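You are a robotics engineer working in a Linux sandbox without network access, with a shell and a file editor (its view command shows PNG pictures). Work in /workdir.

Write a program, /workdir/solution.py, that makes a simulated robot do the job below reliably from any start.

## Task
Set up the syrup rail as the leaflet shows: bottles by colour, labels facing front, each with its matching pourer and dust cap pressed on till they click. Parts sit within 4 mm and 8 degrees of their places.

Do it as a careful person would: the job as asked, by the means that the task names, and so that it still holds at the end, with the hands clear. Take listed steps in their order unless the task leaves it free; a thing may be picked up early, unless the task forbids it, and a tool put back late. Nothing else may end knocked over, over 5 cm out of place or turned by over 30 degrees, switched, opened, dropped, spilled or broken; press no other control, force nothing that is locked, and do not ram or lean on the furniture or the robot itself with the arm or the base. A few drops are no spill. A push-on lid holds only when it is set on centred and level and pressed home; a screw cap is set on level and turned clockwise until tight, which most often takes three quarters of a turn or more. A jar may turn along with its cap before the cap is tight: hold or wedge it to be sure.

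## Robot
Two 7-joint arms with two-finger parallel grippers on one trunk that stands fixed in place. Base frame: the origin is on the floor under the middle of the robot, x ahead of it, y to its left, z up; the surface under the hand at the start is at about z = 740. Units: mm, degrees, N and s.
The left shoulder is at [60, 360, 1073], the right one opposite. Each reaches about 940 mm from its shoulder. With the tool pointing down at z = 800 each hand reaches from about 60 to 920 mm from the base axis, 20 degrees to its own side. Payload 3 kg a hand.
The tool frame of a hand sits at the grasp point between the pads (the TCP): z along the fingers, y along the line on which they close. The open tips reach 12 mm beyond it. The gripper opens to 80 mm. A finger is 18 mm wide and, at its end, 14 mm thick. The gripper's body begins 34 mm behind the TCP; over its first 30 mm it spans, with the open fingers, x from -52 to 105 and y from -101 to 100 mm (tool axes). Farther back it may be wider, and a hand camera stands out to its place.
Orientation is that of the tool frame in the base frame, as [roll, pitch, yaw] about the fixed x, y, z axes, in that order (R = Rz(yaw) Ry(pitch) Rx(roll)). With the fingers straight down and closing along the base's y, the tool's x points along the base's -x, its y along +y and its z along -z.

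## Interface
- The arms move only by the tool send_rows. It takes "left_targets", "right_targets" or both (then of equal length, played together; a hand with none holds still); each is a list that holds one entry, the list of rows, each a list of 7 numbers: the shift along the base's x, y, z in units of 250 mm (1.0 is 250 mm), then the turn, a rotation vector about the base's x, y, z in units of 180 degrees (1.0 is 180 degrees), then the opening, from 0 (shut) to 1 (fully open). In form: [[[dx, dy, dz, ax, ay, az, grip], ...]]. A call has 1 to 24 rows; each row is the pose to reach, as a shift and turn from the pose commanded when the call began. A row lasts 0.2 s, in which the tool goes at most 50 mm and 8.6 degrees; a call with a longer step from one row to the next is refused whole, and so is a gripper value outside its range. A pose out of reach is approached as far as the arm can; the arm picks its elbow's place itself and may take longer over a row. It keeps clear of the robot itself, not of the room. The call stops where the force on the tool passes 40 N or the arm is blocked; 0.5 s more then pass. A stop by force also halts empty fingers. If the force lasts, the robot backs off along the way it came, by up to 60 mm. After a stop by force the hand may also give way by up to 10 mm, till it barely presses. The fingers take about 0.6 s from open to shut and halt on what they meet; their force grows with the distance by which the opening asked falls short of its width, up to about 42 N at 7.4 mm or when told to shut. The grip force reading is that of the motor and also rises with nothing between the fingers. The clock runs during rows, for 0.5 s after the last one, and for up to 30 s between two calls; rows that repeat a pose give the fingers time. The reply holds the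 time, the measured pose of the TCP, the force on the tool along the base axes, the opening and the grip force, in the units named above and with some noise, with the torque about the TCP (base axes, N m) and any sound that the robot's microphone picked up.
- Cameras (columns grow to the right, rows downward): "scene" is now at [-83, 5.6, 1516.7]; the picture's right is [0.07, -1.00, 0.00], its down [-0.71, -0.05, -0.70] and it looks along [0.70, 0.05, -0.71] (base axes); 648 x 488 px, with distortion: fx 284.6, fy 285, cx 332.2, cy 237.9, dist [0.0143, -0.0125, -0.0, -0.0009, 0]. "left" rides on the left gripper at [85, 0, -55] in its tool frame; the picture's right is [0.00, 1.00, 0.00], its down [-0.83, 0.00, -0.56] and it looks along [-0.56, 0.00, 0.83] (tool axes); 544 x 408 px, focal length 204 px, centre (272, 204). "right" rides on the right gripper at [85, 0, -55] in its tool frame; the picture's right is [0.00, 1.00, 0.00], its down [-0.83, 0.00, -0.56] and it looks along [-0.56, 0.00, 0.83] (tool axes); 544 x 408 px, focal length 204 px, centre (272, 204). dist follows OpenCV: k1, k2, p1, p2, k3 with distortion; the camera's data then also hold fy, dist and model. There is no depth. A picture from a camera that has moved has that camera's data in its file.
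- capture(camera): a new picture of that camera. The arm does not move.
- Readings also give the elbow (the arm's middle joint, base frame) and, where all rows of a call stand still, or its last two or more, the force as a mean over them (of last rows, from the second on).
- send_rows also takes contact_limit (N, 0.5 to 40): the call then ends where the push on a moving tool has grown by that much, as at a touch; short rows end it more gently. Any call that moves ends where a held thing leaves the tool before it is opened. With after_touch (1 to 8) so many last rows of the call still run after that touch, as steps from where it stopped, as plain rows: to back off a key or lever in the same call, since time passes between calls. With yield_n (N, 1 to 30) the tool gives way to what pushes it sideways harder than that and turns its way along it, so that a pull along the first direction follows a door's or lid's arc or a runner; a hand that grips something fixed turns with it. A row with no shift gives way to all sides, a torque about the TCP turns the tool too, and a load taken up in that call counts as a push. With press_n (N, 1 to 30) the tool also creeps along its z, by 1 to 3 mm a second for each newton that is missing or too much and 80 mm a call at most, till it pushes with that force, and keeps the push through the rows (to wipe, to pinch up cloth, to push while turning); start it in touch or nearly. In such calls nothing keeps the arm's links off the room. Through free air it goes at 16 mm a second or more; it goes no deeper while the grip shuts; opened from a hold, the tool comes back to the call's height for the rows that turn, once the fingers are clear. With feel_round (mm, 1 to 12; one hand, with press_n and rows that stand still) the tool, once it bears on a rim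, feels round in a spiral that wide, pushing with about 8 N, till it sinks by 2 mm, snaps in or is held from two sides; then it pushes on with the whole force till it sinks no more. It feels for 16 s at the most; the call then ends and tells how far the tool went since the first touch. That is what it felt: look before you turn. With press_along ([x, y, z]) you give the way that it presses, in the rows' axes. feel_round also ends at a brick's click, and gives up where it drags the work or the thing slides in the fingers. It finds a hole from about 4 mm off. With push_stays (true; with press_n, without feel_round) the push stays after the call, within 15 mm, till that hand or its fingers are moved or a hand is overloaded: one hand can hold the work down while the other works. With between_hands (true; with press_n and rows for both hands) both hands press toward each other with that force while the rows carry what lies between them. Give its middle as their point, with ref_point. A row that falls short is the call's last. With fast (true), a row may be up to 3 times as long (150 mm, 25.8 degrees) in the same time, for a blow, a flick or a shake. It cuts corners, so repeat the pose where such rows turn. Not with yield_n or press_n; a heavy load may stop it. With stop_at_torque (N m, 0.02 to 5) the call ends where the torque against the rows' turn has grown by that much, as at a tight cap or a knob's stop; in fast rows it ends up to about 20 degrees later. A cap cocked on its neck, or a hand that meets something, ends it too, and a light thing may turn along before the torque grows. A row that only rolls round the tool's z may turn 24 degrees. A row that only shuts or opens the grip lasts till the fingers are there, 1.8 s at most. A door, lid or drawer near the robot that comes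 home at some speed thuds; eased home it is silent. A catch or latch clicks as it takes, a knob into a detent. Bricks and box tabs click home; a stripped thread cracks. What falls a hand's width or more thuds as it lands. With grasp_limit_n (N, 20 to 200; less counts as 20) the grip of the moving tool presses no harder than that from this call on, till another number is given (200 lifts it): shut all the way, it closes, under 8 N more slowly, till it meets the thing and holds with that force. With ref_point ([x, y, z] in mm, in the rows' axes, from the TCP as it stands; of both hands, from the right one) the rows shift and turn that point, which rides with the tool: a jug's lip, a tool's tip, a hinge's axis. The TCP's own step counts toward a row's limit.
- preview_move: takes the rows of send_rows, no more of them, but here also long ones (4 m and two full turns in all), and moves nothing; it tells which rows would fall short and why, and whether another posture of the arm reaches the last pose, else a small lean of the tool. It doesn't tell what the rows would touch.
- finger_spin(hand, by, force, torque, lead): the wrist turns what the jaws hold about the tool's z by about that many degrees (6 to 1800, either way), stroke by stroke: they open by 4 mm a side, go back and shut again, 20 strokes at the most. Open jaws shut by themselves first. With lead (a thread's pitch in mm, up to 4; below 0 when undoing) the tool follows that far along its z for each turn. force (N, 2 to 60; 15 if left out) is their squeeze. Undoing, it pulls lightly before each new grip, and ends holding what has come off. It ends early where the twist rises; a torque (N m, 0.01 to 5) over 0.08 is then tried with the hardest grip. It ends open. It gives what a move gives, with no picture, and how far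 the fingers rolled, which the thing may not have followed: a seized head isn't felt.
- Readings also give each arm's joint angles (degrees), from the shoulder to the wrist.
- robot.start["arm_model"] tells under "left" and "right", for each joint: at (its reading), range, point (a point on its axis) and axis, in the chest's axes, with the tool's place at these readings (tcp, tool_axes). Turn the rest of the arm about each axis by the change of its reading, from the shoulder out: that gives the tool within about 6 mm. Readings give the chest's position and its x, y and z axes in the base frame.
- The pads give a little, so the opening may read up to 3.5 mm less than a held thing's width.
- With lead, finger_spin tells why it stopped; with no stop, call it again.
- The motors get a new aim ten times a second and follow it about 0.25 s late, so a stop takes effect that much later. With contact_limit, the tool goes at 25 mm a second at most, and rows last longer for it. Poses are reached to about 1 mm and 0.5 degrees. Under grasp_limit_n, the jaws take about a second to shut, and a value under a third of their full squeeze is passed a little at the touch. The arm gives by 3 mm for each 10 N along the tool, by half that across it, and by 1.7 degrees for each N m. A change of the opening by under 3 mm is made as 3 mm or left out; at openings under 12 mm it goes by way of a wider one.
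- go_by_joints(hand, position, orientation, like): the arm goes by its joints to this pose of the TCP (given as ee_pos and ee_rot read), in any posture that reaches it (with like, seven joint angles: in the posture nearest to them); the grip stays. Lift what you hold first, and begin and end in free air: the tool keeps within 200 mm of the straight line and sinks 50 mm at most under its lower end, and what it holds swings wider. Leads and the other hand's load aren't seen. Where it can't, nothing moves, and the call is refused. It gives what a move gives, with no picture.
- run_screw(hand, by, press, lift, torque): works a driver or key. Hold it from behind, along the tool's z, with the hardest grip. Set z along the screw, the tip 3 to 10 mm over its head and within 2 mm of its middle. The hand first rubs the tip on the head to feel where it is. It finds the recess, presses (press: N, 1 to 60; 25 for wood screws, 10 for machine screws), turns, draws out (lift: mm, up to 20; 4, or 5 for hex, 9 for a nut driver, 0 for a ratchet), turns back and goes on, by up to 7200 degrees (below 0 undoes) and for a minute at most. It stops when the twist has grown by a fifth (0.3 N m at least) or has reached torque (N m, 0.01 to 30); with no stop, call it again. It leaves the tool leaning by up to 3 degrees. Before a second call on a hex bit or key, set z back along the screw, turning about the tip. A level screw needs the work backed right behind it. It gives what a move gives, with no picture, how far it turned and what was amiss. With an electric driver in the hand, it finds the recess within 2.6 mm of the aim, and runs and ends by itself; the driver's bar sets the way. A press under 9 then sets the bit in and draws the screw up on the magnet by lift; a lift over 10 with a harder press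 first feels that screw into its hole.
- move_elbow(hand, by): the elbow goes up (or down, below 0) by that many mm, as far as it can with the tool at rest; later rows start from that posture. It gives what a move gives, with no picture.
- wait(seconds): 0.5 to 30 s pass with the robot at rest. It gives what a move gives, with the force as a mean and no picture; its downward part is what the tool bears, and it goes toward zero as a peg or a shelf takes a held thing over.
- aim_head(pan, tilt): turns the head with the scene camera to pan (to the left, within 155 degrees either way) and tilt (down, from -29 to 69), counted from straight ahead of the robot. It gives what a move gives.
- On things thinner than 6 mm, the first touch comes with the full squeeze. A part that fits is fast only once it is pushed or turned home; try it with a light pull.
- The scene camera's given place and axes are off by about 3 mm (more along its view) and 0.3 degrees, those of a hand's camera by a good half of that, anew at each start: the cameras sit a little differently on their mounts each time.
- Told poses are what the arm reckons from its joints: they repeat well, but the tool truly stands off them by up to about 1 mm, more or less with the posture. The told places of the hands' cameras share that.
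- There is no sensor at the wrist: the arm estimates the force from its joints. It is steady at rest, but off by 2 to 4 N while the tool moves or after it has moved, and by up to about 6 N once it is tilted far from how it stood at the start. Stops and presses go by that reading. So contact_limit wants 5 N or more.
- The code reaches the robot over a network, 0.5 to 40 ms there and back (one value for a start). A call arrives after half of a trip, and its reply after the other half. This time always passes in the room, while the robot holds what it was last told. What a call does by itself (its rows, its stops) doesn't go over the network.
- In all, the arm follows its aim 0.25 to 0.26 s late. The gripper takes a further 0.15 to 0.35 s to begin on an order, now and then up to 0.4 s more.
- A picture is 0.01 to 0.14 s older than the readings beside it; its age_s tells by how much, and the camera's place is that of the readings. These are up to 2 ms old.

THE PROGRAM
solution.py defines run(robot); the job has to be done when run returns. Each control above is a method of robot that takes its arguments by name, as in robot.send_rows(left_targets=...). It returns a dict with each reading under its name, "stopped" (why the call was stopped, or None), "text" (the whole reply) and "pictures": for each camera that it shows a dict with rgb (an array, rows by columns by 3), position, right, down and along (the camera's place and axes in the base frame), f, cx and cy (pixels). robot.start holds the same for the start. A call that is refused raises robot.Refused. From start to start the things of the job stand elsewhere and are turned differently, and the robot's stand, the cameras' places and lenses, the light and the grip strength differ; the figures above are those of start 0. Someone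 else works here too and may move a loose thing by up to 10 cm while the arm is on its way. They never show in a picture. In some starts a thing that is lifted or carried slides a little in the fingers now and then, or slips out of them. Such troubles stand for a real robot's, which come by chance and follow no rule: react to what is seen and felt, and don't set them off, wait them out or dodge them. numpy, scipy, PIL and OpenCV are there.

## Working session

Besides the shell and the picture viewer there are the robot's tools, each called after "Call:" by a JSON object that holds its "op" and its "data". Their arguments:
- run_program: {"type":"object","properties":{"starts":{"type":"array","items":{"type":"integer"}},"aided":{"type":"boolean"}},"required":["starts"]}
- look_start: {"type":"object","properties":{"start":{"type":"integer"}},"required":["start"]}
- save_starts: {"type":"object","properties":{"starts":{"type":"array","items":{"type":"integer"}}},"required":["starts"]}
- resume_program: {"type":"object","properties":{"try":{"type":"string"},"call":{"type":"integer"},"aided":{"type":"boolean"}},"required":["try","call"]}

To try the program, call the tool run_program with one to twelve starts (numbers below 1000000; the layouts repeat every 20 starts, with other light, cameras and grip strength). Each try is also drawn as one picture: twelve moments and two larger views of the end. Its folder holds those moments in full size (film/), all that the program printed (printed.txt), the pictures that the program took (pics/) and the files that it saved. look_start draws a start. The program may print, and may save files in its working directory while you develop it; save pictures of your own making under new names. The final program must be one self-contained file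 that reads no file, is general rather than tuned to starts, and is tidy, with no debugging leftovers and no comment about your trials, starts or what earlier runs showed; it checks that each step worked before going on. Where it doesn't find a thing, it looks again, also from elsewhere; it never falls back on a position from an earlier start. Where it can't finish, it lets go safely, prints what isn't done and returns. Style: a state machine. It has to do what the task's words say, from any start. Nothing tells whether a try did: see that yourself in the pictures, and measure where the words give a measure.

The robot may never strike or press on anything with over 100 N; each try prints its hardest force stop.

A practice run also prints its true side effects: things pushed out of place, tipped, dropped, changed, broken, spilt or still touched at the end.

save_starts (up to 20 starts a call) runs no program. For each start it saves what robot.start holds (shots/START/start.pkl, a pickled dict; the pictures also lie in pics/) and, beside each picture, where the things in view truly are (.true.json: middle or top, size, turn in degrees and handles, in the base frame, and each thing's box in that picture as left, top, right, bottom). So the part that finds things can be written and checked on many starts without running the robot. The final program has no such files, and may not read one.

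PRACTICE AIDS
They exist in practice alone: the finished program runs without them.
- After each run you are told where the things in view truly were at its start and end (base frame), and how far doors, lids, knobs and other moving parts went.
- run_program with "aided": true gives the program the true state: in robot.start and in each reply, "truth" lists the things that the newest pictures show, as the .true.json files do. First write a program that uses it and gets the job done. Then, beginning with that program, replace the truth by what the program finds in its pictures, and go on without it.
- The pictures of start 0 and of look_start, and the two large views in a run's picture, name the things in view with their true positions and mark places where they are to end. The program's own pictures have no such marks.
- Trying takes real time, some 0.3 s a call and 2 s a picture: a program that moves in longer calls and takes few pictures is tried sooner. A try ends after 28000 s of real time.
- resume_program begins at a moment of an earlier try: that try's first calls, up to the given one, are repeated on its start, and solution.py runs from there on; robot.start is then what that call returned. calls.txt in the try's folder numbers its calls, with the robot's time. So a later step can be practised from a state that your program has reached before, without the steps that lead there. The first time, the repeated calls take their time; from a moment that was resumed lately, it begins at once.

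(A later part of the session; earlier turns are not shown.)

```bash
cd /workdir; ls; ls src dev runs | head -100; cat src/a_world.py; cat dev/build.sh
```

```text
dev
pics
runs
shots
solution.py
src
start0
v
dev:
aided_eyes.py
base.py
build.sh
data.py
e1.py
e2.py
e3.py
e4.py
ev_hand.py
ev_parts.py
ev_survey.py
hooks.py
mont.py
moved.py
off.py
simplan.py
t1.py
tools.py

runs:
002_start0
003_start0
004_start0
005_start0
006_start0
007_start0
008_start0
009_start0
010_start0
011_start1
011_start2
011_start3
011_start4
011_start5
011_start6
012_start10
012_start11
012_start12
012_start13
012_start3
012_start7
012_start8
012_start9
013_start14
013_start15
013_start16
013_start17
013_start18
013_start19
013_start21
013_start23
013_start28
013_start30

src:
a_world.py
b_arm.py
c_plan.py
d_eyes.py
e_job.py
"""Sets up the syrup rail: bottles, then pourers, then dust caps, as the leaflet shows.

Lengths are in mm and angles in degrees, in the base frame. A tool pose is
[x, y, z, azimuth, tilt]: the fingers always close along a level line, the hand camera
looks toward the azimuth, and the fingers lean that way by the tilt.
"""
import copy
import enum
import itertools
import math
from dataclasses import dataclass, replace

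import cv2
import numpy as np
from scipy.optimize import linear_sum_assignment, minimize
from scipy.sparse.csgraph import dijkstra
from scipy.spatial.transform import Rotation

# --------------------------------------------------------------------------------------
# The things on the table
# --------------------------------------------------------------------------------------

TABLE_Z = 740.0
UP = np.array([0.0, 0.0, 1.0])
COLOURS = ("red", "green", "yellow", "blue", "purple")
KINDS = ("bottle", "pourer", "cap")  # in the order of the leaflet's steps

RAIL_SIZE = (360.0, 76.0, 44.0)
RAIL_FLOOR = 6.0
POCKET_RADIUS = 28.0
POCKETS = (-140.0, -70.0, 0.0, 70.0, 140.0)
TRAY_SIZE = (260.0, 110.0, 24.0)
TRAY_SLOTS = (-104.0, -52.0, 0.0, 52.0, 104.0)
LEAFLET_CORNERS = np.array([(0, 210, 5), (0, -210, 5), (150, -210, 266), (150, 210, 266)], float)


@dataclass(frozen=True)
class Shape:
    """A turned part. Heights count from the face that it rests on."""
    outline: tuple      # (height, radius) from bottom to top
    grip_height: float  # where the TCP goes on its axis
    width: float        # what the fingers close on
    opening: float      # finger gap on the way to it
    entry: float        # how far above its seat it first meets what it goes into


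SHAPES = {
    "bottle": Shape(((0, 26), (114, 26), (142, 14), (168, 14)), 157, 27, 54, 38),
    "pourer": Shape(((-18.5, 8), (0, 8), (0, 14.5), (11, 14.5), (14, 4), (50, 4)), 29, 8, 28, 18.5),
    "cap": Shape(((0, 8), (22, 8), (26, 3)), 17.5, 16, 34, 17),
}
SEAT_HEIGHT = {"pourer": 168.0, "cap": 33.0}  # above the base of the part below


def unit(vector):
    return vector / np.linalg.norm(vector, axis=-1, keepdims=True)


def wrap(angle):
    return (angle + 180.0) % 360.0 - 180.0


def heading(angle):
    """The level unit vector(s) that point toward an azimuth."""
    a = np.radians(angle)
    return np.stack([np.cos(a), np.sin(a), np.zeros_like(a)], -1)


def bearing(vector):
    return np.degrees(np.arctan2(vector[..., 1], vector[..., 0]))


def spin(angle):
    return np.stack([heading(angle), heading(angle + 90.0), UP], -1)


def tool_axes(azimuth, tilt):
    """Rotation matrices whose columns are the tool's x, y and z."""
    azimuth, tilt = np.broadcast_arrays(np.asarray(azimuth, float), np.radians(tilt))
    z = heading(azimuth) * np.sin(tilt)[..., None] - UP * np.cos(tilt)[..., None]
    y = heading(azimuth + 90.0)
    return np.stack([np.cross(y, z), y, z], -1)


def spread(start, end, step):
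    return np.linspace(start, end, int(math.ceil(np.linalg.norm(np.subtract(end, start)) / step)) + 1)


def ring(height, radius, count):
    return heading(np.arange(count) * 360.0 / count) * radius + UP * height


def skin_of(outline):
    """Points that cover a turned surface and its top."""
    line = np.array(outline + ((outline[-1][0], 0),), float)
    levels = np.vstack([spread(a, b, 8.0) for a, b in zip(line, line[1:])])
    return np.vstack([ring(h, r, max(6, int(r))) for h, r in np.unique(levels, axis=0)])


SKINS = {kind: skin_of(shape.outline) for kind, shape in SHAPES.items()}


@dataclass(eq=False)
class Thing:
    """Something rigid, with the origin and the axes of its own frame."""
    base: np.ndarray = None
    frame: np.ndarray = None

    @property
    def axis(self):
        return self.frame[:, 2]

    @property
    def facing(self):
        return float(bearing(self.frame[:, 0]))

    def points(self, local):
        return np.asarray(local, float) @ self.frame.T + self.base

    def local(self, points):
        return (points - self.base) @ self.frame

    def moved(self, base, frame):
        return replace(self, base=np.array(base, float), frame=frame)


@dataclass(eq=False)
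class Part(Thing):
    """A bottle, pourer or cap. The frame's z is its axis, and x is where a label faces."""
    kind: str = None
    colour: str = None
    label_known: bool = False
    done: bool = False
    tries: int = 0

    def __str__(self):
        return f"{self.colour} {self.kind}"

    @property
    def shape(self):
        return SHAPES[self.kind]

    @property
    def upright(self):
        return self.axis[2] > math.cos(math.radians(25))

    def at(self, height):
        return self.base + height * self.axis

    def skin(self):
        return self.points(SKINS[self.kind])


@dataclass(eq=False)
class Block(Thing):
    """The rail or the tray: a box on the table. The rail's tags are on its -y side."""
    size: tuple = None

    @property
    def box(self):
        x, y, z = self.size
        return np.array([-x / 2, x / 2, -y / 2, y / 2, 0.0, z])

    def skin(self):
        x, y, z = self.size
        grid = np.array(list(itertools.product(
            spread(-x / 2, x / 2, 10), spread(-y / 2, y / 2, 10), spread(0, z, 12))))
        outside = (abs(grid[:, 0]) == x / 2) | (abs(grid[:, 1]) == y / 2) | (grid[:, 2] == z)
        return self.points(grid[outside])


class Leaflet(Thing):
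    """A sheet that leans back toward its +x; its base lies under the middle of the lower edge."""

    def skin(self):
        a, b, _, c = LEAFLET_CORNERS
        return self.points((spread(a, b, 14)[:, None] + spread(0 * a, c - a, 14)).reshape(-1, 3))


class World:
    """What is known about the table."""

    def __init__(self):
        self.parts = {(kind, colour): Part(kind=kind, colour=colour) for kind in KINDS for colour in COLOURS}
        self.rail = self.tray = self.leaflet = None
        self.pockets = {}     # colour: place along the rail
        self.tray_holes = []  # in the tray's axes

    def things(self):
        blocks = [block for block in (self.rail, self.tray, self.leaflet) if block]
        return blocks + [part for part in self.parts.values() if part.base is not None]

    @property
    def front(self):
        return self.rail.facing - 90.0

    def below(self, part):
        """What a part is set into or onto."""
        if part.kind == "bottle":
            return self.rail
        return self.parts[KINDS[KINDS.index(part.kind) - 1], part.colour]

    def seat(self, part):
        """The part as it is to end up."""
        if part.kind == "bottle":
            base = self.rail.points((self.pockets[part.colour], 0, RAIL_FLOOR))
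        else:
            base = self.below(part).at(SEAT_HEIGHT[part.kind])
        return part.moved(base, spin(self.front))


#!/bin/bash
cd /workdir
case $1 in
 aided) cat src/a_world.py src/b_arm.py src/c_plan.py dev/aided_eyes.py src/e_job.py dev/hooks.py > solution.py;;
 dev) cat src/a_world.py src/b_arm.py src/c_plan.py src/d_eyes.py src/e_job.py dev/hooks.py > solution.py;;
 final) cat src/a_world.py src/b_arm.py src/c_plan.py src/d_eyes.py src/e_job.py > solution.py;;
esac
python3 -B -c "import solution" && date
```

```bash
cd /workdir; cat src/b_arm.py; cat src/c_plan.py
```

```text
# --------------------------------------------------------------------------------------
# The arms
# --------------------------------------------------------------------------------------

FULL_GAP = 80.0
CAMERA_PLACE, CAMERA_ALONG = np.array([85.0, 0.0, -55.0]), np.array([-0.56, 0.0, 0.83])
# Boxes in the tool's axes, mirrored in y: x from, x to, y from, y to, z from, z to.
HAND_BOXES = np.array([
    (-20, 20, -102, 102, -42, -34), (-26, 26, -103, 103, -60, -42), (-32, 32, -105, 105, -125, -60),
    (-55, -31, -17, 17, -83, -42), (31, 76, -8, 8, -100, -66), (75, 112, -17, 17, -84, -45),
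    (-46, 46, -46, 46, -260, -100), (-45, 45, -93, 93, -162, -110)], float)
# The same for a finger, with y counted from the face of its pad.
FINGER_BOXES = np.array([
    (-9, 9, 0, 14, -9, 12), (-10, 10, 8, 26, -20, -9), (-11, 11, 7, 26, -34, -20)], float)
WRIST_RADIUS, WRIST_HALF_LENGTH, FOREARM_RADIUS = 62.0, 60.0, 88.0


class Hitch(Exception):
    """A step did not go as it should."""


def gripper_boxes(gap):
    return np.vstack([FINGER_BOXES + np.array([0, 0, 1, 1, 0, 0]) * gap / 2, HAND_BOXES])


def box_corners(boxes):
    return np.array([list(itertools.product(b[:2], b[2:4], b[4:])) for b in boxes])


def segment_distance(points, a, b):
    share = np.clip((points - a) @ (b - a) / ((b - a) @ (b - a)), 0, 1)
    return np.linalg.norm(points - a - share[:, None] * (b - a), axis=1)


def line_of_poses(start, end, step, turn_step):
    """Evenly spaced poses after start, up to end."""
    change = np.subtract(end, start)
    count = max(1, math.ceil(max(np.linalg.norm(change[:3]) / step, np.hypot(*change[3:]) / turn_step)))
    return np.linspace(start, end, count + 1)[1:]


def path_of_poses(corners, step, turn_step):
    return np.vstack([line_of_poses(a, b, step, turn_step) for a, b in zip(corners, corners[1:])])


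def raised(pose, by):
    return pose + np.array([0, 0, by, 0, 0])


class Kinematics:
    """Joint angles for tool poses, from the arm's own model, with the elbow kept high."""

    PREFERENCE = np.array([0.0, 0.0, 30.0, 0.0, 3.0, 0.0, 0.0])
    STRAIGHT_ELBOW = 40.0

    def __init__(self, model, chest_place, chest_axes, tool):
        self.at = np.array(model["at"])
        self.range = np.array(model["range"])
        self.range[3, 0] = self.STRAIGHT_ELBOW
        self.points = np.array(model["point"]) @ chest_axes + chest_place
        self.axes = unit(np.array(model["axis"]) @ chest_axes)
        self.tcp = np.array(model["tcp"]) @ chest_axes + chest_place
        self.tool = tool
        self.shoulder = self.points[1]
        self.sense = -np.sign(self.axes[0, 2])  # the two arms are mirror images

    def forward(self, angles):
        """TCPs, tool axes, and each joint's point and axis, for many postures."""
        turn = np.tile(np.eye(3), (len(angles), 1, 1))
        shift = np.zeros((len(angles), 3))
        points, axes = [], []
        for joint, change in enumerate((angles - self.at).T):
            axis, point = turn @ self.axes[joint], turn @ self.points[joint] + shift
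            step = Rotation.from_rotvec(axis * change[:, None], degrees=True).as_matrix()
            turn, shift = step @ turn, np.einsum("nij,nj->ni", step, shift - point) + point
            points.append(point)
            axes.append(axis)
        return turn @ self.tcp + shift, turn @ self.tool, np.stack(points, 1), np.stack(axes, 1)

    def twist(self, poses):
        """Roughly the last joint's angle."""
        return self.sense * (poses[..., 3] - bearing(poses[..., :3] - self.shoulder))

    def within_twist(self, poses):
        """The same poses, with each azimuth counted the way round that the wrist can turn."""
        poses, middle = np.array(poses, float), self.range[6].mean()
        twist = self.twist(poses)
        poses[..., 3] += self.sense * (wrap(twist - middle) + middle - twist)
        return poses

    def solve(self, poses):
        """For each pose: the room left to the joints' ends (below 0: out of reach), joint points and axes."""
        goal_axes = tool_axes(poses[:, 3], poses[:, 4])
        rest = np.tile([0.0, 25.0, 0.0, 105.0, 0.0, 45.0, 0.0], (len(poses), 1))
        rest[:, 0] = -self.sense * bearing(poses[:, :3] - self.shoulder)
        rest[:, 6] = self.twist(poses)
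        angles = rest.copy()
        for _ in range(30):
            tcp, tool, points, axes = self.forward(angles)
            turn = Rotation.from_matrix(goal_axes @ tool.transpose(0, 2, 1)).as_rotvec()
            error = np.hstack([poses[:, :3] - tcp, 200.0 * turn])
            slope = np.concatenate([np.cross(axes, tcp[:, None] - points), 200.0 * axes], 2)
            pull = np.einsum("njk,nk->nj", slope, error) + self.PREFERENCE * np.radians(rest - angles)
            damping = np.diag(self.PREFERENCE + 60.0)
            step = np.linalg.solve(slope @ slope.transpose(0, 2, 1) + damping, pull[..., None])[..., 0]
            angles += np.degrees(step / np.maximum(1.0, abs(step).max(1, keepdims=True) / 0.35))
            angles[:, 3] = np.maximum(angles[:, 3], self.STRAIGHT_ELBOW - 5.0)
        room = np.minimum(angles - self.range[:, 0], self.range[:, 1] - angles)
        room -= [8.0, 8.0, 8.0, 0.0, 8.0, 8.0, 8.0]
        return np.where(np.linalg.norm(error, axis=1) < 2.0, room.min(1), -1.0), points, axes


class Arm:
    """One arm: its readings, the pose that it was last told, and what it holds."""

    ROWS_PER_CALL = 24

    def __init__(self, robot, side):
        self.robot, self.side = robot, side
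        self.held = self.held_base = self.held_frame = None
        self.read(robot.start)
        self.kinematics = Kinematics(robot.start["arm_model"][side], np.array(robot.start["chest position"]),
                                     np.array(robot.start["chest axes"]), self.axes)
        self.grip = 1.0
        self.aim_place, self.aim_axes = self.place, self.axes
        self.camera_shift = np.zeros(3)
        outward = self.kinematics.sense
        self.park_pose = np.array([400.0, outward * 560.0, 1160.0, 0.0, 0.0])

    def read(self, reply):
        self.place = np.array(reply[f"{self.side}_ee_pos"])
        self.axes = Rotation.from_euler("xyz", reply[f"{self.side}_ee_rot"], degrees=True).as_matrix()
        self.force = np.array(reply[f"{self.side}_ft_force"])
        self.angles = np.array(reply[f"{self.side}_joint angles"])
        self.gap = reply[f"{self.side}_finger_gap"]
        self.heard = " ".join(line for line in reply["text"].splitlines() if line.startswith("heard"))
        if self.held:
            self.held.base = self.place + self.axes @ self.held_base
            self.held.frame = self.axes @ self.held_frame

    @property
    def pose(self):
        azimuth = bearing(self.axes[:, 1]) - 90.0
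        tilt = math.degrees(math.atan2(self.axes[:, 2] @ heading(azimuth), -self.axes[2, 2]))
        pose = np.array([*self.place, azimuth, tilt])
        off = self.angles[6] - self.kinematics.twist(pose)
        pose[3] += self.kinematics.sense * (off - wrap(off))
        return pose

    @property
    def parked(self):
        return np.linalg.norm(self.place - self.park_pose[:3]) < 20.0

    def hold(self, part):
        """Notes how a part lies in the hand; from now on it rides with the tool."""
        self.held = part
        self.held_base = self.axes.T @ (part.base - self.place)
        self.held_frame = self.axes.T @ part.frame

    def pose_to_bring(self, base, azimuth):
        """The tool pose at which the held part stands upright on a given point."""
        tilt = math.degrees(math.atan2(-self.held_frame[0, 2], -self.held_frame[2, 2]))
        return np.array([*(base - tool_axes(azimuth, tilt) @ self.held_base), azimuth, tilt])

    def rows(self, poses):
        turns = Rotation.from_matrix(tool_axes(poses[:, 3], poses[:, 4]) @ self.aim_axes.T).as_rotvec() / math.pi
        for before, turn in zip(turns, turns[1:]):
            if np.linalg.norm(turn - before) > 1.0:  # past half a turn: keep counting the same way round
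                turn -= 2.0 * unit(turn)
        shifts = (poses[:, :3] - self.aim_place) / 250.0
        return np.hstack([shifts, turns, np.full((len(poses), 1), self.grip)]).tolist()

    def send(self, rows, **options):
        reply = self.robot.send_rows(**{f"{self.side}_targets": [rows]}, **options)
        self.read(reply)
        return reply

    def follow(self, corners, step=35.0, turn_step=7.0, **options):
        """Moves in straight lines through poses. Returns why it was stopped, or None."""
        poses = path_of_poses([self.pose, *corners], step, turn_step)
        poses = np.vstack([poses, poses[-1]])
        for first in range(0, len(poses), self.ROWS_PER_CALL):
            part = poses[first:first + self.ROWS_PER_CALL]
            stopped = self.send(self.rows(part), **options)["stopped"]
            self.aim_place, self.aim_axes = part[-1, :3], tool_axes(*part[-1, 3:])
            off = np.linalg.norm(self.place - self.aim_place)
            off_turn = math.degrees(Rotation.from_matrix(self.axes @ self.aim_axes.T).magnitude())
            if stopped or off > 2.0 or off_turn > 1.0:
                self.aim_place, self.aim_axes = self.place, self.axes
            else:
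                self.aim_place = self.aim_place + 0.25 * (self.place - self.aim_place)
            if stopped or off > 10.0 or off_turn > 4.0:
                return stopped or "out of reach"
        return None

    def move(self, *corners, **options):
        """Moves through free air and makes sure of arriving."""
        for _ in range(3):
            stopped = self.follow(corners, **options)
            if stopped:
                raise Hitch(f"the {self.side} arm was stopped: {stopped}")
            off = self.pose - corners[-1]
            if np.linalg.norm(off[:3]) < 2.0 and np.hypot(wrap(off[3]), off[4]) < 1.0:
                return
            corners = corners[-1:]
        raise Hitch(f"the {self.side} arm fell short")

    def raise_elbow(self):
        """The elbow creeps sideways over many moves, which uses up the joints' range."""
        if abs(self.angles[2]) > 20.0:
            self.read(self.robot.move_elbow(hand=self.side, by=150.0))
            self.aim_place, self.aim_axes = self.place, self.axes

    def lower(self, pose, step=2.0, limit=5.5):
        """Goes gently to a pose. Returns whether it touched something on the way."""
        return self.follow([pose], step=step, contact_limit=limit) is not None

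    def set_gap(self, gap):
        self.grip = min(1.0, gap / FULL_GAP)
        self.send([[0.0] * 6 + [self.grip]] * 3)

    def press(self, force):
        """Pushes straight down. Returns whether something clicked."""
        self.send([[0.0] * 6 + [self.grip]] * 8, press_n=force, press_along=[0.0, 0.0, -1.0])
        return "snap" in self.heard or "click" in self.heard

    def back_off(self, height):
        """Goes straight up. After a push the arm's aim lies below the tool, hence the long first row."""
        start = self.pose
        self.send([[0.0, 0.0, rise / 250.0, 0.0, 0.0, 0.0, self.grip] for rise in (28.0, 40.0, 40.0)])
        self.aim_place, self.aim_axes = self.place, self.axes
        self.follow([raised(start, height)])

    def can_follow(self, corners):
        poses = path_of_poses([self.pose, *corners], 150.0, 40.0)
        reply = self.robot.preview_move(**{f"{self.side}_targets": [self.rows(poses[:self.ROWS_PER_CALL])]})
        return "fall short" not in reply["text"]


# --------------------------------------------------------------------------------------
# Planning: where the hand fits, which grasp serves both ends of a transfer, which way to go
# --------------------------------------------------------------------------------------

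GRASP_SPINS = np.arange(0.0, 360.0, 15.0)
GRASP_TILTS = np.array([0.0, -15.0, -25.0, -35.0, -45.0, 15.0, 25.0, 35.0])
LYING_TILTS = np.array([-55.0, -65.0, -75.0, -90.0, 50.0, 60.0])
LIFT = {"bottle": 55.0, "pourer": 45.0, "cap": 45.0}
LEAST_CLEARANCE, TRAVEL_CLEARANCE = 1.5, 22.0
RELAY_COST, SWITCH_COST = 70.0, 8.0
RISES = (30.0, 60.0, 100.0, 140.0, 190.0)
POSE_WEIGHTS, CORNER_COST = np.array([1.0, 1.0, 1.0, 1.5, 2.0]), 40.0
VIEW_TILTS = (-15.0, 0.0, 15.0)


class Obstacles:
    """The things on the table as points, to be held against the hand, the arm and the load."""

    def __init__(self, things):
        self.points = np.vstack([thing.skin() for thing in things])
        self.low = np.concatenate([np.full(len(thing.skin()), isinstance(thing, Block)) for thing in things])

    def distances(self, pose, gap, joints, joint_axes):
        """How far each point is from the hand and the arm, and the hand from the table."""
        axes, boxes = tool_axes(pose[3], pose[4]), gripper_boxes(gap)
        local = (self.points - pose[:3]) @ axes
        local[:, 1] = abs(local[:, 1])
        near = (abs(local[:, 0] - 30) < 125) & (local[:, 1] < 145) & (local[:, 2] < 55)
        outside = np.maximum(boxes[:, 0::2] - local[near, None], local[near, None] - boxes[:, 1::2])
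        distance = np.full(len(local), 40.0)
        distance[near] = outside.max(2).min(1)
        elbow, wrist, across = joints[3], joints[5], joint_axes[5] * WRIST_HALF_LENGTH
        forearm_end = wrist + 100.0 * unit(elbow - wrist)
        high = self.points[:, 2] > min(wrist[2], elbow[2]) - 170.0
        links = np.minimum(segment_distance(self.points[high], wrist - across, wrist + across) - WRIST_RADIUS,
                           segment_distance(self.points[high], forearm_end, elbow) - FOREARM_RADIUS)
        distance[high] = np.minimum(distance[high], links)
        lowest = min((box_corners(boxes) @ axes[2]).min() + pose[2], wrist[2] - abs(across[2]) - WRIST_RADIUS)
        return distance, lowest - TABLE_Z

    def load_clearance(self, part):
        offset = self.points - part.base
        height = offset @ part.axis
        radius = np.linalg.norm(offset - height[:, None] * part.axis, axis=1)
        heights, radii = np.array(part.shape.outline).T
        beyond = np.maximum(heights[0] - height, height - heights[-1])
        ends = part.base[2] + heights[[0, -1]] * part.axis[2] - radii.max() * np.hypot(*part.axis[:2])
        return min(np.maximum(radius - radii.max(), beyond).min(), ends.min() - TABLE_Z)

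    def sight_clearance(self, eye, target):
        return segment_distance(self.points[~self.low], eye, target + 25.0 * unit(eye - target)).min()


@dataclass
class Transfer:
    arm: Arm
    pick: np.ndarray   # the tool pose at which the part is grasped
    goal: Part         # the part as it is to be set down
    azimuth: float     # of the tool as it sets the part down
    final: bool        # whether that is its seat, or a stop on the way
    cost: float


class Planner:
    def __init__(self, world, arms):
        self.world, self.arms = world, arms

    def obstacles(self, *but):
        return Obstacles([thing for thing in self.world.things() if thing not in but])

    def pose_costs(self, arm, poses, gap, lift, obstacles, target):
        """How awkward each pose is; infinite where the hand can't get there from above."""
        poses = arm.kinematics.within_twist(poses)
        room, joints, joint_axes = arm.kinematics.solve(np.vstack([poses, raised(poses, lift)]))
        room = room.reshape(2, -1).min(0)
        costs = np.full(len(poses), np.inf)
        for i in np.flatnonzero(room > 0):
            pose = poses[i]
            distance, over_table = obstacles.distances(pose, gap, joints[i], joint_axes[i])
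            if min(distance.min(), over_table) < LEAST_CLEARANCE:
                continue
            eye = pose[:3] + tool_axes(pose[3], pose[4]) @ CAMERA_PLACE + UP * lift / 2
            costs[i] = (0.4 * abs(pose[4]) + 0.5 * max(pose[4], 0.0) + 0.6 * max(0.0, 25.0 - room[i])
                        + 2.5 * max(0.0, 14.0 - distance[~obstacles.low].min())
                        + 0.5 * max(0.0, 16.0 - obstacles.sight_clearance(eye, target))
                        + 0.02 * abs(arm.kinematics.twist(pose)))
        return costs, poses

    def standing_grasps(self, arm, part, tilts, obstacles):
        """Costs and poses of the grasps of an upright part, by tilt and by spin from its x."""
        point = part.at(part.shape.grip_height)
        if np.linalg.norm(point - arm.kinematics.shoulder) > 1000.0:
            return np.full((len(tilts), len(GRASP_SPINS)), np.inf), None
        poses = [(*point, part.facing + turn, tilt) for tilt in tilts for turn in GRASP_SPINS]
        costs, poses = self.pose_costs(arm, poses, part.shape.opening, LIFT[part.kind], obstacles, point)
        return costs.reshape(len(tilts), -1), poses.reshape(len(tilts), -1, 5)

    def stops(self, part):
        """Places where a part can be set down on the way, to be taken anew."""
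        world = self.world
        others = [p for p in world.parts.values() if p is not part and p.base is not None]
        if part.kind == "pourer":
            holes = world.tray.points(world.tray_holes)
            return [hole for hole in holes if all(np.linalg.norm(p.base - hole) > 25 for p in others)]
        taken = np.vstack([thing.skin() for thing in world.things() if thing is not part])[:, :2]
        spots = np.array(list(itertools.product(range(400, 780, 25), range(-250, 520, 25), [TABLE_Z])))
        free = np.array([np.linalg.norm(taken - spot[:2], axis=1).min() for spot in spots])
        way = segment_distance(spots, part.base, world.seat(part).base + UP)
        reach = np.array([np.linalg.norm(spots[:, :2] - arm.kinematics.shoulder[:2], axis=1) for arm in self.arms])
        reach = reach.min(0) if part.kind == "bottle" else reach.max(0)
        merit = 3.0 * np.minimum(free, 110.0) - 0.3 * way - abs(reach - 640.0)
        chosen = []
        for i in np.argsort(-merit):
            if free[i] > 60.0 and len(chosen) < 3 and all(np.linalg.norm(spots[i] - c) > 80 for c in chosen):
                chosen.append(spots[i])
        return chosen

    def transfers(self, part):
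        """Ways to move a part toward its seat, the best first."""
        obstacles, seat = self.obstacles(part), self.world.seat(part)
        at_seat = self.obstacles(part, *([] if part.kind == "bottle" else [self.world.below(part)]))
        keyed = part.kind == "bottle"
        picks = {arm: self.standing_grasps(arm, part, GRASP_TILTS, obstacles) for arm in self.arms}
        puts = {arm: self.standing_grasps(arm, seat, GRASP_TILTS, at_seat)[0] for arm in self.arms}
        found = []

        def consider(arm, costs, goal, final):
            """costs[tilt, spin at the pick, spin at the put]"""
            for tilt, layer in enumerate(costs):
                for first, second in zip(*np.unravel_index(np.argsort(layer, axis=None)[:3], layer.shape)):
                    if np.isfinite(layer[first, second]):
                        target = goal(first, second)
                        azimuth = seat.facing + GRASP_SPINS[second] if final else GRASP_SPINS[second]
                        found.append(Transfer(arm, picks[arm][1][tilt, first], target, azimuth, final,
                                              layer[first, second] + (SWITCH_COST if arm.parked else 0.0)))

        same_spin = np.where(np.eye(len(GRASP_SPINS)), 0.0, np.inf if keyed else 0.0)
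        for arm in self.arms:
            consider(arm, picks[arm][0][:, :, None] + puts[arm][:, None, :] + same_spin, lambda *_: seat, True)
        if min((transfer.cost for transfer in found), default=np.inf) > RELAY_COST:
            for base in self.stops(part):
                there = {arm: self.standing_grasps(arm, part.moved(base, np.eye(3)), GRASP_TILTS, obstacles)[0]
                         for arm in self.arms}
                # The cost of going on from the stop, for each way that the part may face there.
                onward = np.array([min((np.roll(there[arm], -turn, 1)[:, :, None] + puts[arm][:, None, :]
                                        + same_spin).min() for arm in self.arms) for turn in range(len(GRASP_SPINS))])
                index = np.arange(len(GRASP_SPINS))
                onward = onward[(index[None, :] - index[:, None]) % len(index)] + RELAY_COST / 2
                for arm in self.arms:
                    consider(arm, picks[arm][0][:, :, None] + there[arm][:, None, :] + onward,
                             lambda first, second: part.moved(base, spin(GRASP_SPINS[second] - GRASP_SPINS[first])),
                             False)
        return sorted(found, key=lambda transfer: transfer.cost)

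    def viewpoints(self, target, distances, preference, but=()):
        """Arms and tool poses from which a hand camera looks at a point, the best first.

        preference gives a cost for each azimuth of the camera.
        """
        obstacles, in_the_way = self.obstacles(), self.obstacles(*but)
        choices = np.array(list(itertools.product(np.arange(0.0, 360.0, 15.0), VIEW_TILTS, distances)))
        choices = choices[np.isfinite(preference(choices[:, 0]))]
        azimuth, tilt, distance = choices.T
        axes = tool_axes(azimuth, tilt)
        eyes = target - distance[:, None] * (axes @ CAMERA_ALONG)
        found = []
        for arm in self.arms:
            poses = arm.kinematics.within_twist(np.column_stack([eyes - axes @ CAMERA_PLACE, azimuth, tilt]))
            room, joints, joint_axes = arm.kinematics.solve(poses)
            for i in np.flatnonzero(room > 3.0):
                if self.clearance(obstacles, poses[i], joints[i], joint_axes[i], FULL_GAP, None) > TRAVEL_CLEARANCE:
                    cost = (preference(azimuth[i]) + 0.3 * abs(tilt[i]) + 0.1 * distance[i]
                            + 0.6 * max(0.0, 25.0 - room[i]) + 0.03 * abs(poses[i, 3] - arm.pose[3])
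                            + 2.0 * max(0.0, 30.0 - in_the_way.sight_clearance(eyes[i], target))
                            + (SWITCH_COST if arm.parked else 0.0))
                    found.append((cost, arm, poses[i]))
        return [(arm, pose) for _, arm, pose in sorted(found, key=lambda entry: entry[0])]

    def routes(self, arm, start, goal, gap, load=None):
        """Ways that are clear and in reach, as lists of corners, the shortest first.

        load is the carried part with its base and frame in the tool's axes.
        """
        kinematics, shoulder = arm.kinematics, arm.kinematics.shoulder[:2]
        goal = kinematics.within_twist(goal)
        obstacles = self.obstacles(*([load[0]] if load else []))

        def passable(poses, upright=False):
            # Near its ends the way may come as close to things as the ends themselves do.
            from_ends = np.minimum(*(np.linalg.norm((poses - end) * POSE_WEIGHTS, axis=1) for end in (start, goal)))
            needed = np.minimum(TRAVEL_CLEARANCE, 5.0 + 0.4 * from_ends)
            for pose, room, joints, joint_axes, way, need in zip(poses, *kinematics.solve(poses), from_ends, needed):
                yield (room >= 0 or way < 25.0) and (
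                    upright or self.clearance(obstacles, pose, joints, joint_axes, gap, load) >= need)

        stops = [raised(end, rise) for end in (start, goal) for rise in RISES]
        for share, radius, height in itertools.product((0.0, 0.5, 1.0), (480.0, 620.0), (1030.0, 1130.0)):
            pose = start + share * (goal - start)
            stops.append(np.array([*(shoulder + radius * unit(pose[:2] - shoulder)), height, *pose[3:]]))
        stops = np.array(stops)
        nodes = np.vstack([start, goal, stops[list(passable(stops))]])
        lengths = np.linalg.norm((nodes[:, None] - nodes) * POSE_WEIGHTS, axis=2) + CORNER_COST
        checked = set()
        while (before := dijkstra(lengths, indices=1, return_predecessors=True)[1])[0] >= 0:
            path = [0]
            while path[-1] != 1:
                path.append(before[path[-1]])
            legs = list(zip(path, path[1:]))
            for a, b in legs:
                upright = abs(nodes[a] - nodes[b])[[0, 1, 3, 4]].max() < 3.0
                if (a, b) not in checked and not all(passable(line_of_poses(nodes[a], nodes[b], 15.0, 6.0), upright)):
                    break
                checked.add((a, b))
            else:
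                yield list(nodes[path[1:]])
                a, b = max(legs, key=lambda leg: lengths[leg])
            lengths[a, b] = lengths[b, a] = np.inf

    @staticmethod
    def clearance(obstacles, pose, joints, joint_axes, gap, load):
        distance, over_table = obstacles.distances(pose, gap, joints, joint_axes)
        least = min(distance.min(), over_table)
        if load:
            part, base, frame = load
            axes = tool_axes(pose[3], pose[4])
            least = min(least, obstacles.load_clearance(part.moved(pose[:3] + axes @ base, axes @ frame)))
        return least
```

```bash
cd /workdir; cat src/d_eyes.py
```

```text
# --------------------------------------------------------------------------------------
# Seeing: things are found by their colour, and measured by laying their edges on a picture
# --------------------------------------------------------------------------------------

# The middle and the reach of each hue, with the table taken for white.
HUES = {"red": (-6, 20), "yellow": (49, 13), "green": (130, 30), "blue": (222, 20), "purple": (270, 24),
        "wood": (26, 12)}
GRID_STEP = 6.0
TABLE_GRID = np.stack(np.meshgrid(np.arange(250.0, 1100.0, GRID_STEP), np.arange(-620.0, 720.0, GRID_STEP),
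                                  [TABLE_Z], indexing="ij"), -1)[:, :, 0]
PAD_OUTLINE = np.array([(9, 1, 9.6), (9, 9, 9.6), (9, 9, -4.9), (-9, 9, -4.9), (-9, 1, -4.9)])
LABEL_REACH = 77.0
PIXEL_OFFSET = 0.5
SOFT = 0.3


def ramp(value, none, full):
    return np.clip((value - none) / (full - none), 0.0, 1.0)


def blocked(boxes, eye, points):
    """Which of the points lie behind or in one of the boxes, seen from the eye."""
    with np.errstate(divide="ignore", invalid="ignore"):
        shares = (boxes.reshape(-1, 3, 2) - eye[:, None]) / (points - eye)[..., None, :, None]
    enter, leave = shares.min(-1).max(-1), shares.max(-1).min(-1)
    return ((0 < enter) & (enter < leave) & (enter < 1)).any(-1)


class View:
    """A picture with its camera, and with the gripper that is in the way."""

    def __init__(self, picture, arm, whites):
        self.eye = np.array(picture["position"], float)
        self.axes = np.array([picture["right"], picture["down"], picture["along"]], float)
        self.focal = np.array([picture["f"], picture.get("fy", picture["f"])])
        self.centre = np.array([picture["cx"], picture["cy"]]) - PIXEL_OFFSET
        self.distortion = picture.get("dist")
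        self.gripper = None
        if arm:
            self.eye = arm.place + arm.axes @ (CAMERA_PLACE + arm.camera_shift)
            self.gripper, self.gap = Thing(arm.place, arm.axes), arm.gap
        self.rgb = cv2.GaussianBlur(np.asarray(picture["rgb"], np.float32), (0, 0), 0.6)
        if arm not in whites:
            table = TABLE_GRID[20:-20:3, 20:-20:3]
            whites[arm] = np.median(self.sample(self.rgb, self.project(table))[self.sees(table)], 0)
        self.rgb /= whites[arm]
        self.shades = {}

    def project(self, points):
        local = (points - self.eye) @ self.axes.T
        flat = local[..., :2] / np.maximum(local[..., 2:], 1.0)
        if self.distortion is not None:
            k1, k2, p1, p2, k3 = self.distortion
            square = (flat ** 2).sum(-1, keepdims=True)
            flat = (flat * (1 + square * (k1 + square * (k2 + square * k3)) + 2 * flat @ [[p2], [p1]])
                    + square * [p2, p1])
        return (self.centre + self.focal * flat).astype(np.float32)

    @staticmethod
    def sample(image, pixels):
        values = cv2.remap(image, pixels.reshape(-1, pixels.shape[-2], 2), None, cv2.INTER_LINEAR,
                           borderMode=cv2.BORDER_REPLICATE)
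        return values.reshape(pixels.shape[:-1] + image.shape[2:])

    def sees(self, points, things=()):
        """Which points are in the picture, and hidden neither by the gripper nor by one of the things."""
        pixels = self.project(points)
        seen = ((pixels > 2) & (pixels < np.array(self.rgb.shape[1::-1]) - 3)).all(-1)
        screens = [(self.gripper, np.vstack([gripper_boxes(self.gap + 3.0)[:6] * [1, 1, side, side, 1, 1]
                                             for side in (1, -1)]))] if self.gripper else []
        for thing in things:
            if isinstance(thing, Block):
                screens.append((thing, thing.box - [0, 0, 0, 0, 0, 1.5]))
            elif isinstance(thing, Part):
                outline = thing.shape.outline
                boxes = [(-r, r, -r, r, low, high) for (low, a), (high, b) in zip(outline, outline[1:])
                         for r in [(a + b) / 2 + 1]]
                screens.append((thing.moved(thing.base, thing.frame @ spin(bearing(thing.local(self.eye)))),
                                np.array(boxes)))
        for thing, boxes in screens:
            seen[seen] = ~blocked(boxes, thing.local(self.eye), thing.local(points[seen]))
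        return seen

    def shade(self, name):
        """How well each pixel fits a colour or a material, from 0 to 1."""
        if name not in self.shades:
            hue, saturation, value = cv2.split(cv2.cvtColor(self.rgb, cv2.COLOR_RGB2HSV))
            strength = saturation * value / (value + 0.3)
            if name in HUES:
                middle, reach = HUES[name]
                shade = ramp(abs(wrap(hue - middle)), reach, reach / 2) * ramp(strength, 0.12, 0.26)
            elif name == "black":
                shade = ramp(value, 0.5, 0.3) * ramp(strength, 0.2, 0.12)
            else:
                cool = ramp((self.rgb[..., 2] - self.rgb[..., 0]) / value.clip(0.1), 0.02, 0.08)
                light = ramp(value, 0.9, 1.1)
                shade = cool * ramp(strength, 0.2, 0.14) * (light if name == "paper" else 1 - light)
            self.shades[name] = shade.astype(np.float32)
        return self.shades[name]

    def contrast(self, points, normals, shade):
        """How much of an edge there is at each point; with a shade, that is to be on its inner side."""
        pixels = self.project(points)
        step = self.sample(self.rgb, pixels - normals) - self.sample(self.rgb, pixels + normals)
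        size = np.sqrt(np.einsum("...i,...i", step, step))
        contrast = size / (size + SOFT)
        if shade:
            inner, outer = (self.sample(self.shade(shade), pixels + reach * normals) for reach in (-2.5, 2.5))
            contrast *= inner * (1.0 - 0.7 * outer)
        return contrast

    def edge(self, line, shade, spacing, others):
        """The points of a line that can be seen, with normals that point to its right."""
        lengths = np.linalg.norm(np.diff(self.project(line), axis=0), axis=1).clip(1e-3, 400.0)
        way = np.concatenate([[0.0], np.cumsum(lengths)])
        marks = np.linspace(0.0, way[-1], int(way[-1] / spacing) + 2)
        line = np.column_stack([np.interp(marks, way, column) for column in line.T])
        points, along = (line[1:] + line[:-1]) / 2, np.diff(self.project(line), axis=0) + 1e-6
        seen = self.sees(points, others)
        return points[seen], (unit(along)[seen, ::-1] * [-1, 1]).astype(np.float32), shade


def silhouette(view, part, outline):
    """The outline of a convex turned body, with the body on its left."""
    points = part.points(np.vstack([ring(height, radius, 48) for height, radius in outline]))
    order = cv2.convexHull(view.project(points), clockwise=True, returnPoints=False)[:, 0]
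    return points[np.append(order, order[0])]


def near_arc(view, part, height, radius):
    """The side of a ring that faces the camera; what lies above it is on its left."""
    eye = part.local(view.eye)
    reach = ARC * math.degrees(math.acos(min(radius / np.hypot(*eye[:2]), 0.99)))
    return part.points(heading(bearing(eye) + np.linspace(-reach, reach, 25)) * radius + UP * height)


def lines_of(view, thing):
    """The lines that a thing shows: each with the shade on its left, if any, and the pixels between its samples."""
    if isinstance(thing, Leaflet):
        return [(thing.points(LEAFLET_CORNERS[[0, 1, 2, 3, 0]]), "paper", 4)]
    if isinstance(thing, Block):
        rim = ring(RAIL_SIZE[2], POCKET_RADIUS, 48)[np.arange(49) % 48]
        rims = [rim + [x, 0, 0] for x in POCKETS if thing.size == RAIL_SIZE]
        return [(thing.points(line), None, 3) for line in [box_corners([thing.box])[0, [1, 5, 7, 3, 1]], *rims]]
    if not isinstance(thing, Part):
        return [(thing.points((PAD_OUTLINE + [0, view.gap / 2, 0]) * [1, side, 1])[::-side], "black", 2)
                for side in (1, -1)]
    colour = thing.colour
    if thing.kind == "cap":
        return [(silhouette(view, thing, CAP), colour, 2)]
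    if thing.kind == "pourer":
        return [(silhouette(view, thing, FLANGE), colour, 2), (silhouette(view, thing, TIP), "black", W[0]),
                (near_arc(view, thing, *STEM), "black", W[1])]
    return [(silhouette(view, thing, NECK), None, W[2]), (silhouette(view, thing, BODY), None, W[3]),
            (near_arc(view, thing, 154.5, 13.8)[::-1], colour, W[4]), (near_arc(view, thing, 143.9, 13.8), colour, W[5]),
            *((near_arc(view, thing, height, 26.2)[::way], colour, W[6]) for height, way in LABEL_RINGS),
            (near_arc(view, thing, 168.1, 13.4), None, W[7])]


ARC = 0.9
W = [1, 2, 1.5, 4, 1, 1.5, 4, 1.5]
CAP = ((0.3, 7.8), (22, 7.8), (24.2, 6.3), (25.7, 3))
FLANGE = ((0, 14.4), (10.5, 14.3))
TIP = ((50.1, 2.5),)
STEM = (-18.5, 6.4)
NECK = ((143.7, 13.7), (168, 13.7))
BODY = ((4, 25.9), (108, 25.9), (140, 13.5))
LABEL_RINGS = ((104, 1), (85, -1), (65.5, 1))


def edges_of(view, thing, others):
    if type(thing) is Thing:
        view = copy.copy(view)
        view.gripper = None
    edges = [view.edge(*line, others) for line in lines_of(view, thing)]
    return [edge for edge in edges if len(edge[0])]


def fit(views, thing, moves, others=(), pivot=None):
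    """Lays a thing's edges on the pictures. Returns it so moved, and the mean contrast under its edges.

    Each move is a shift and a turn about the pivot, as far as the thing may be off either way.
    """
    moves, support = np.array(moves, float), 0.0
    for scope in (1.0, 0.0):
        edges = [(view, *edge) for view in views for edge in edges_of(view, thing, others)]
        count = sum(len(points) for _, points, _, _ in edges)
        if count < 12:
            return thing, 0.0
        centre = thing.base if pivot is None else pivot

        def motions(amounts):
            twists = np.atleast_2d(amounts) @ moves
            turns = Rotation.from_rotvec(twists[:, 3:], degrees=True).as_matrix()
            return turns, centre + twists[:, :3] - turns @ centre

        def carried(points, amounts):
            turns, shifts = motions(amounts)
            return points @ turns.transpose(0, 2, 1) + shifts[:, None]

        def merit(amounts):
            return sum(view.contrast(carried(points, amounts), normals, shade).sum(1)
                       for view, points, normals, shade in edges) / count * (1 - 0.01 * (amounts ** 2).sum(-1))

        pixels = np.hstack([view.project(carried(points, np.eye(len(moves)) / 10)) - view.project(points)
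                            for view, points, _, _ in edges])
        span = 10 * np.sqrt((pixels ** 2).sum(2).mean(1)).clip(0.1)
        grid = np.array(list(itertools.product(*(np.arange(-n, n + 1) / max(n, 1)
                                                 for n in np.ceil(scope * span / 1.6)))))
        best = grid[np.argmax(np.concatenate([merit(batch) for batch in np.array_split(grid, len(grid) // 500 + 1)]))]
        simplex = best + np.vstack([np.zeros(len(moves)), np.diag(0.8 / span)])
        result = minimize(lambda amounts: -merit(amounts)[0], best, method="Nelder-Mead",
                          options={"initial_simplex": simplex, "xatol": 0.03 / span.max(), "fatol": 1.0})
        (turn,), (shift,) = motions(result.x)
        thing, support = thing.moved(turn @ thing.base + shift, turn @ thing.frame), -result.fun
    return thing, support


def level_moves(shift, turn=0.0):
    return [(shift, 0, 0, 0, 0, 0), (0, shift, 0, 0, 0, 0)] + [(0, 0, 0, 0, 0, turn)] * (turn > 0)


def evidence(views, shade, points, others=()):
    """How well each point fits a shade, as a mean over the views that show it."""
    seen = np.array([view.sees(points, others) for view in views])
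    values = np.array([view.sample(view.shade(shade), view.project(points)) for view in views])
    return (values * seen).sum(0) / seen.sum(0).clip(1)


def scan(views, shade, inside, outside, turns):
    """The place on the table and the frame at which a pattern of points fits a shade best."""
    points = np.vstack([inside, outside])
    weights = np.concatenate([np.full(len(inside), 1 / len(inside)), np.full(len(outside), -0.7 / len(outside))])
    layers = {z: evidence(views, shade, TABLE_GRID + z * UP) for z in np.unique(points[:, 2])}
    found = []
    for turn in turns:
        steps = np.rint(points @ spin(turn).T / GRID_STEP).astype(int)
        score = sum(weight * np.roll(layers[z], -step[:2], (0, 1))
                    for weight, step, z in zip(weights, steps, points[:, 2]))
        found.append((score.max(), TABLE_GRID.reshape(-1, 3)[score.argmax()], spin(turn)))
    return max(found, key=lambda entry: entry[0])


def face_pattern(corners):
    """Points just inside and just outside a rectangle."""
    sides = corners[[1, 3]] - corners[0]
    halves = np.linalg.norm(sides, axis=1) / 2
    inside, outside = (np.array(list(itertools.product(*(np.linspace(-1, 1, 7)[:, None] * (halves + margin)).T)))
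                       for margin in (-8.0, 14.0))
    outside = outside[(abs(outside) > halves).any(1)]
    return [(corners.mean(0) + points @ unit(sides)).round() for points in (inside, outside)]
```

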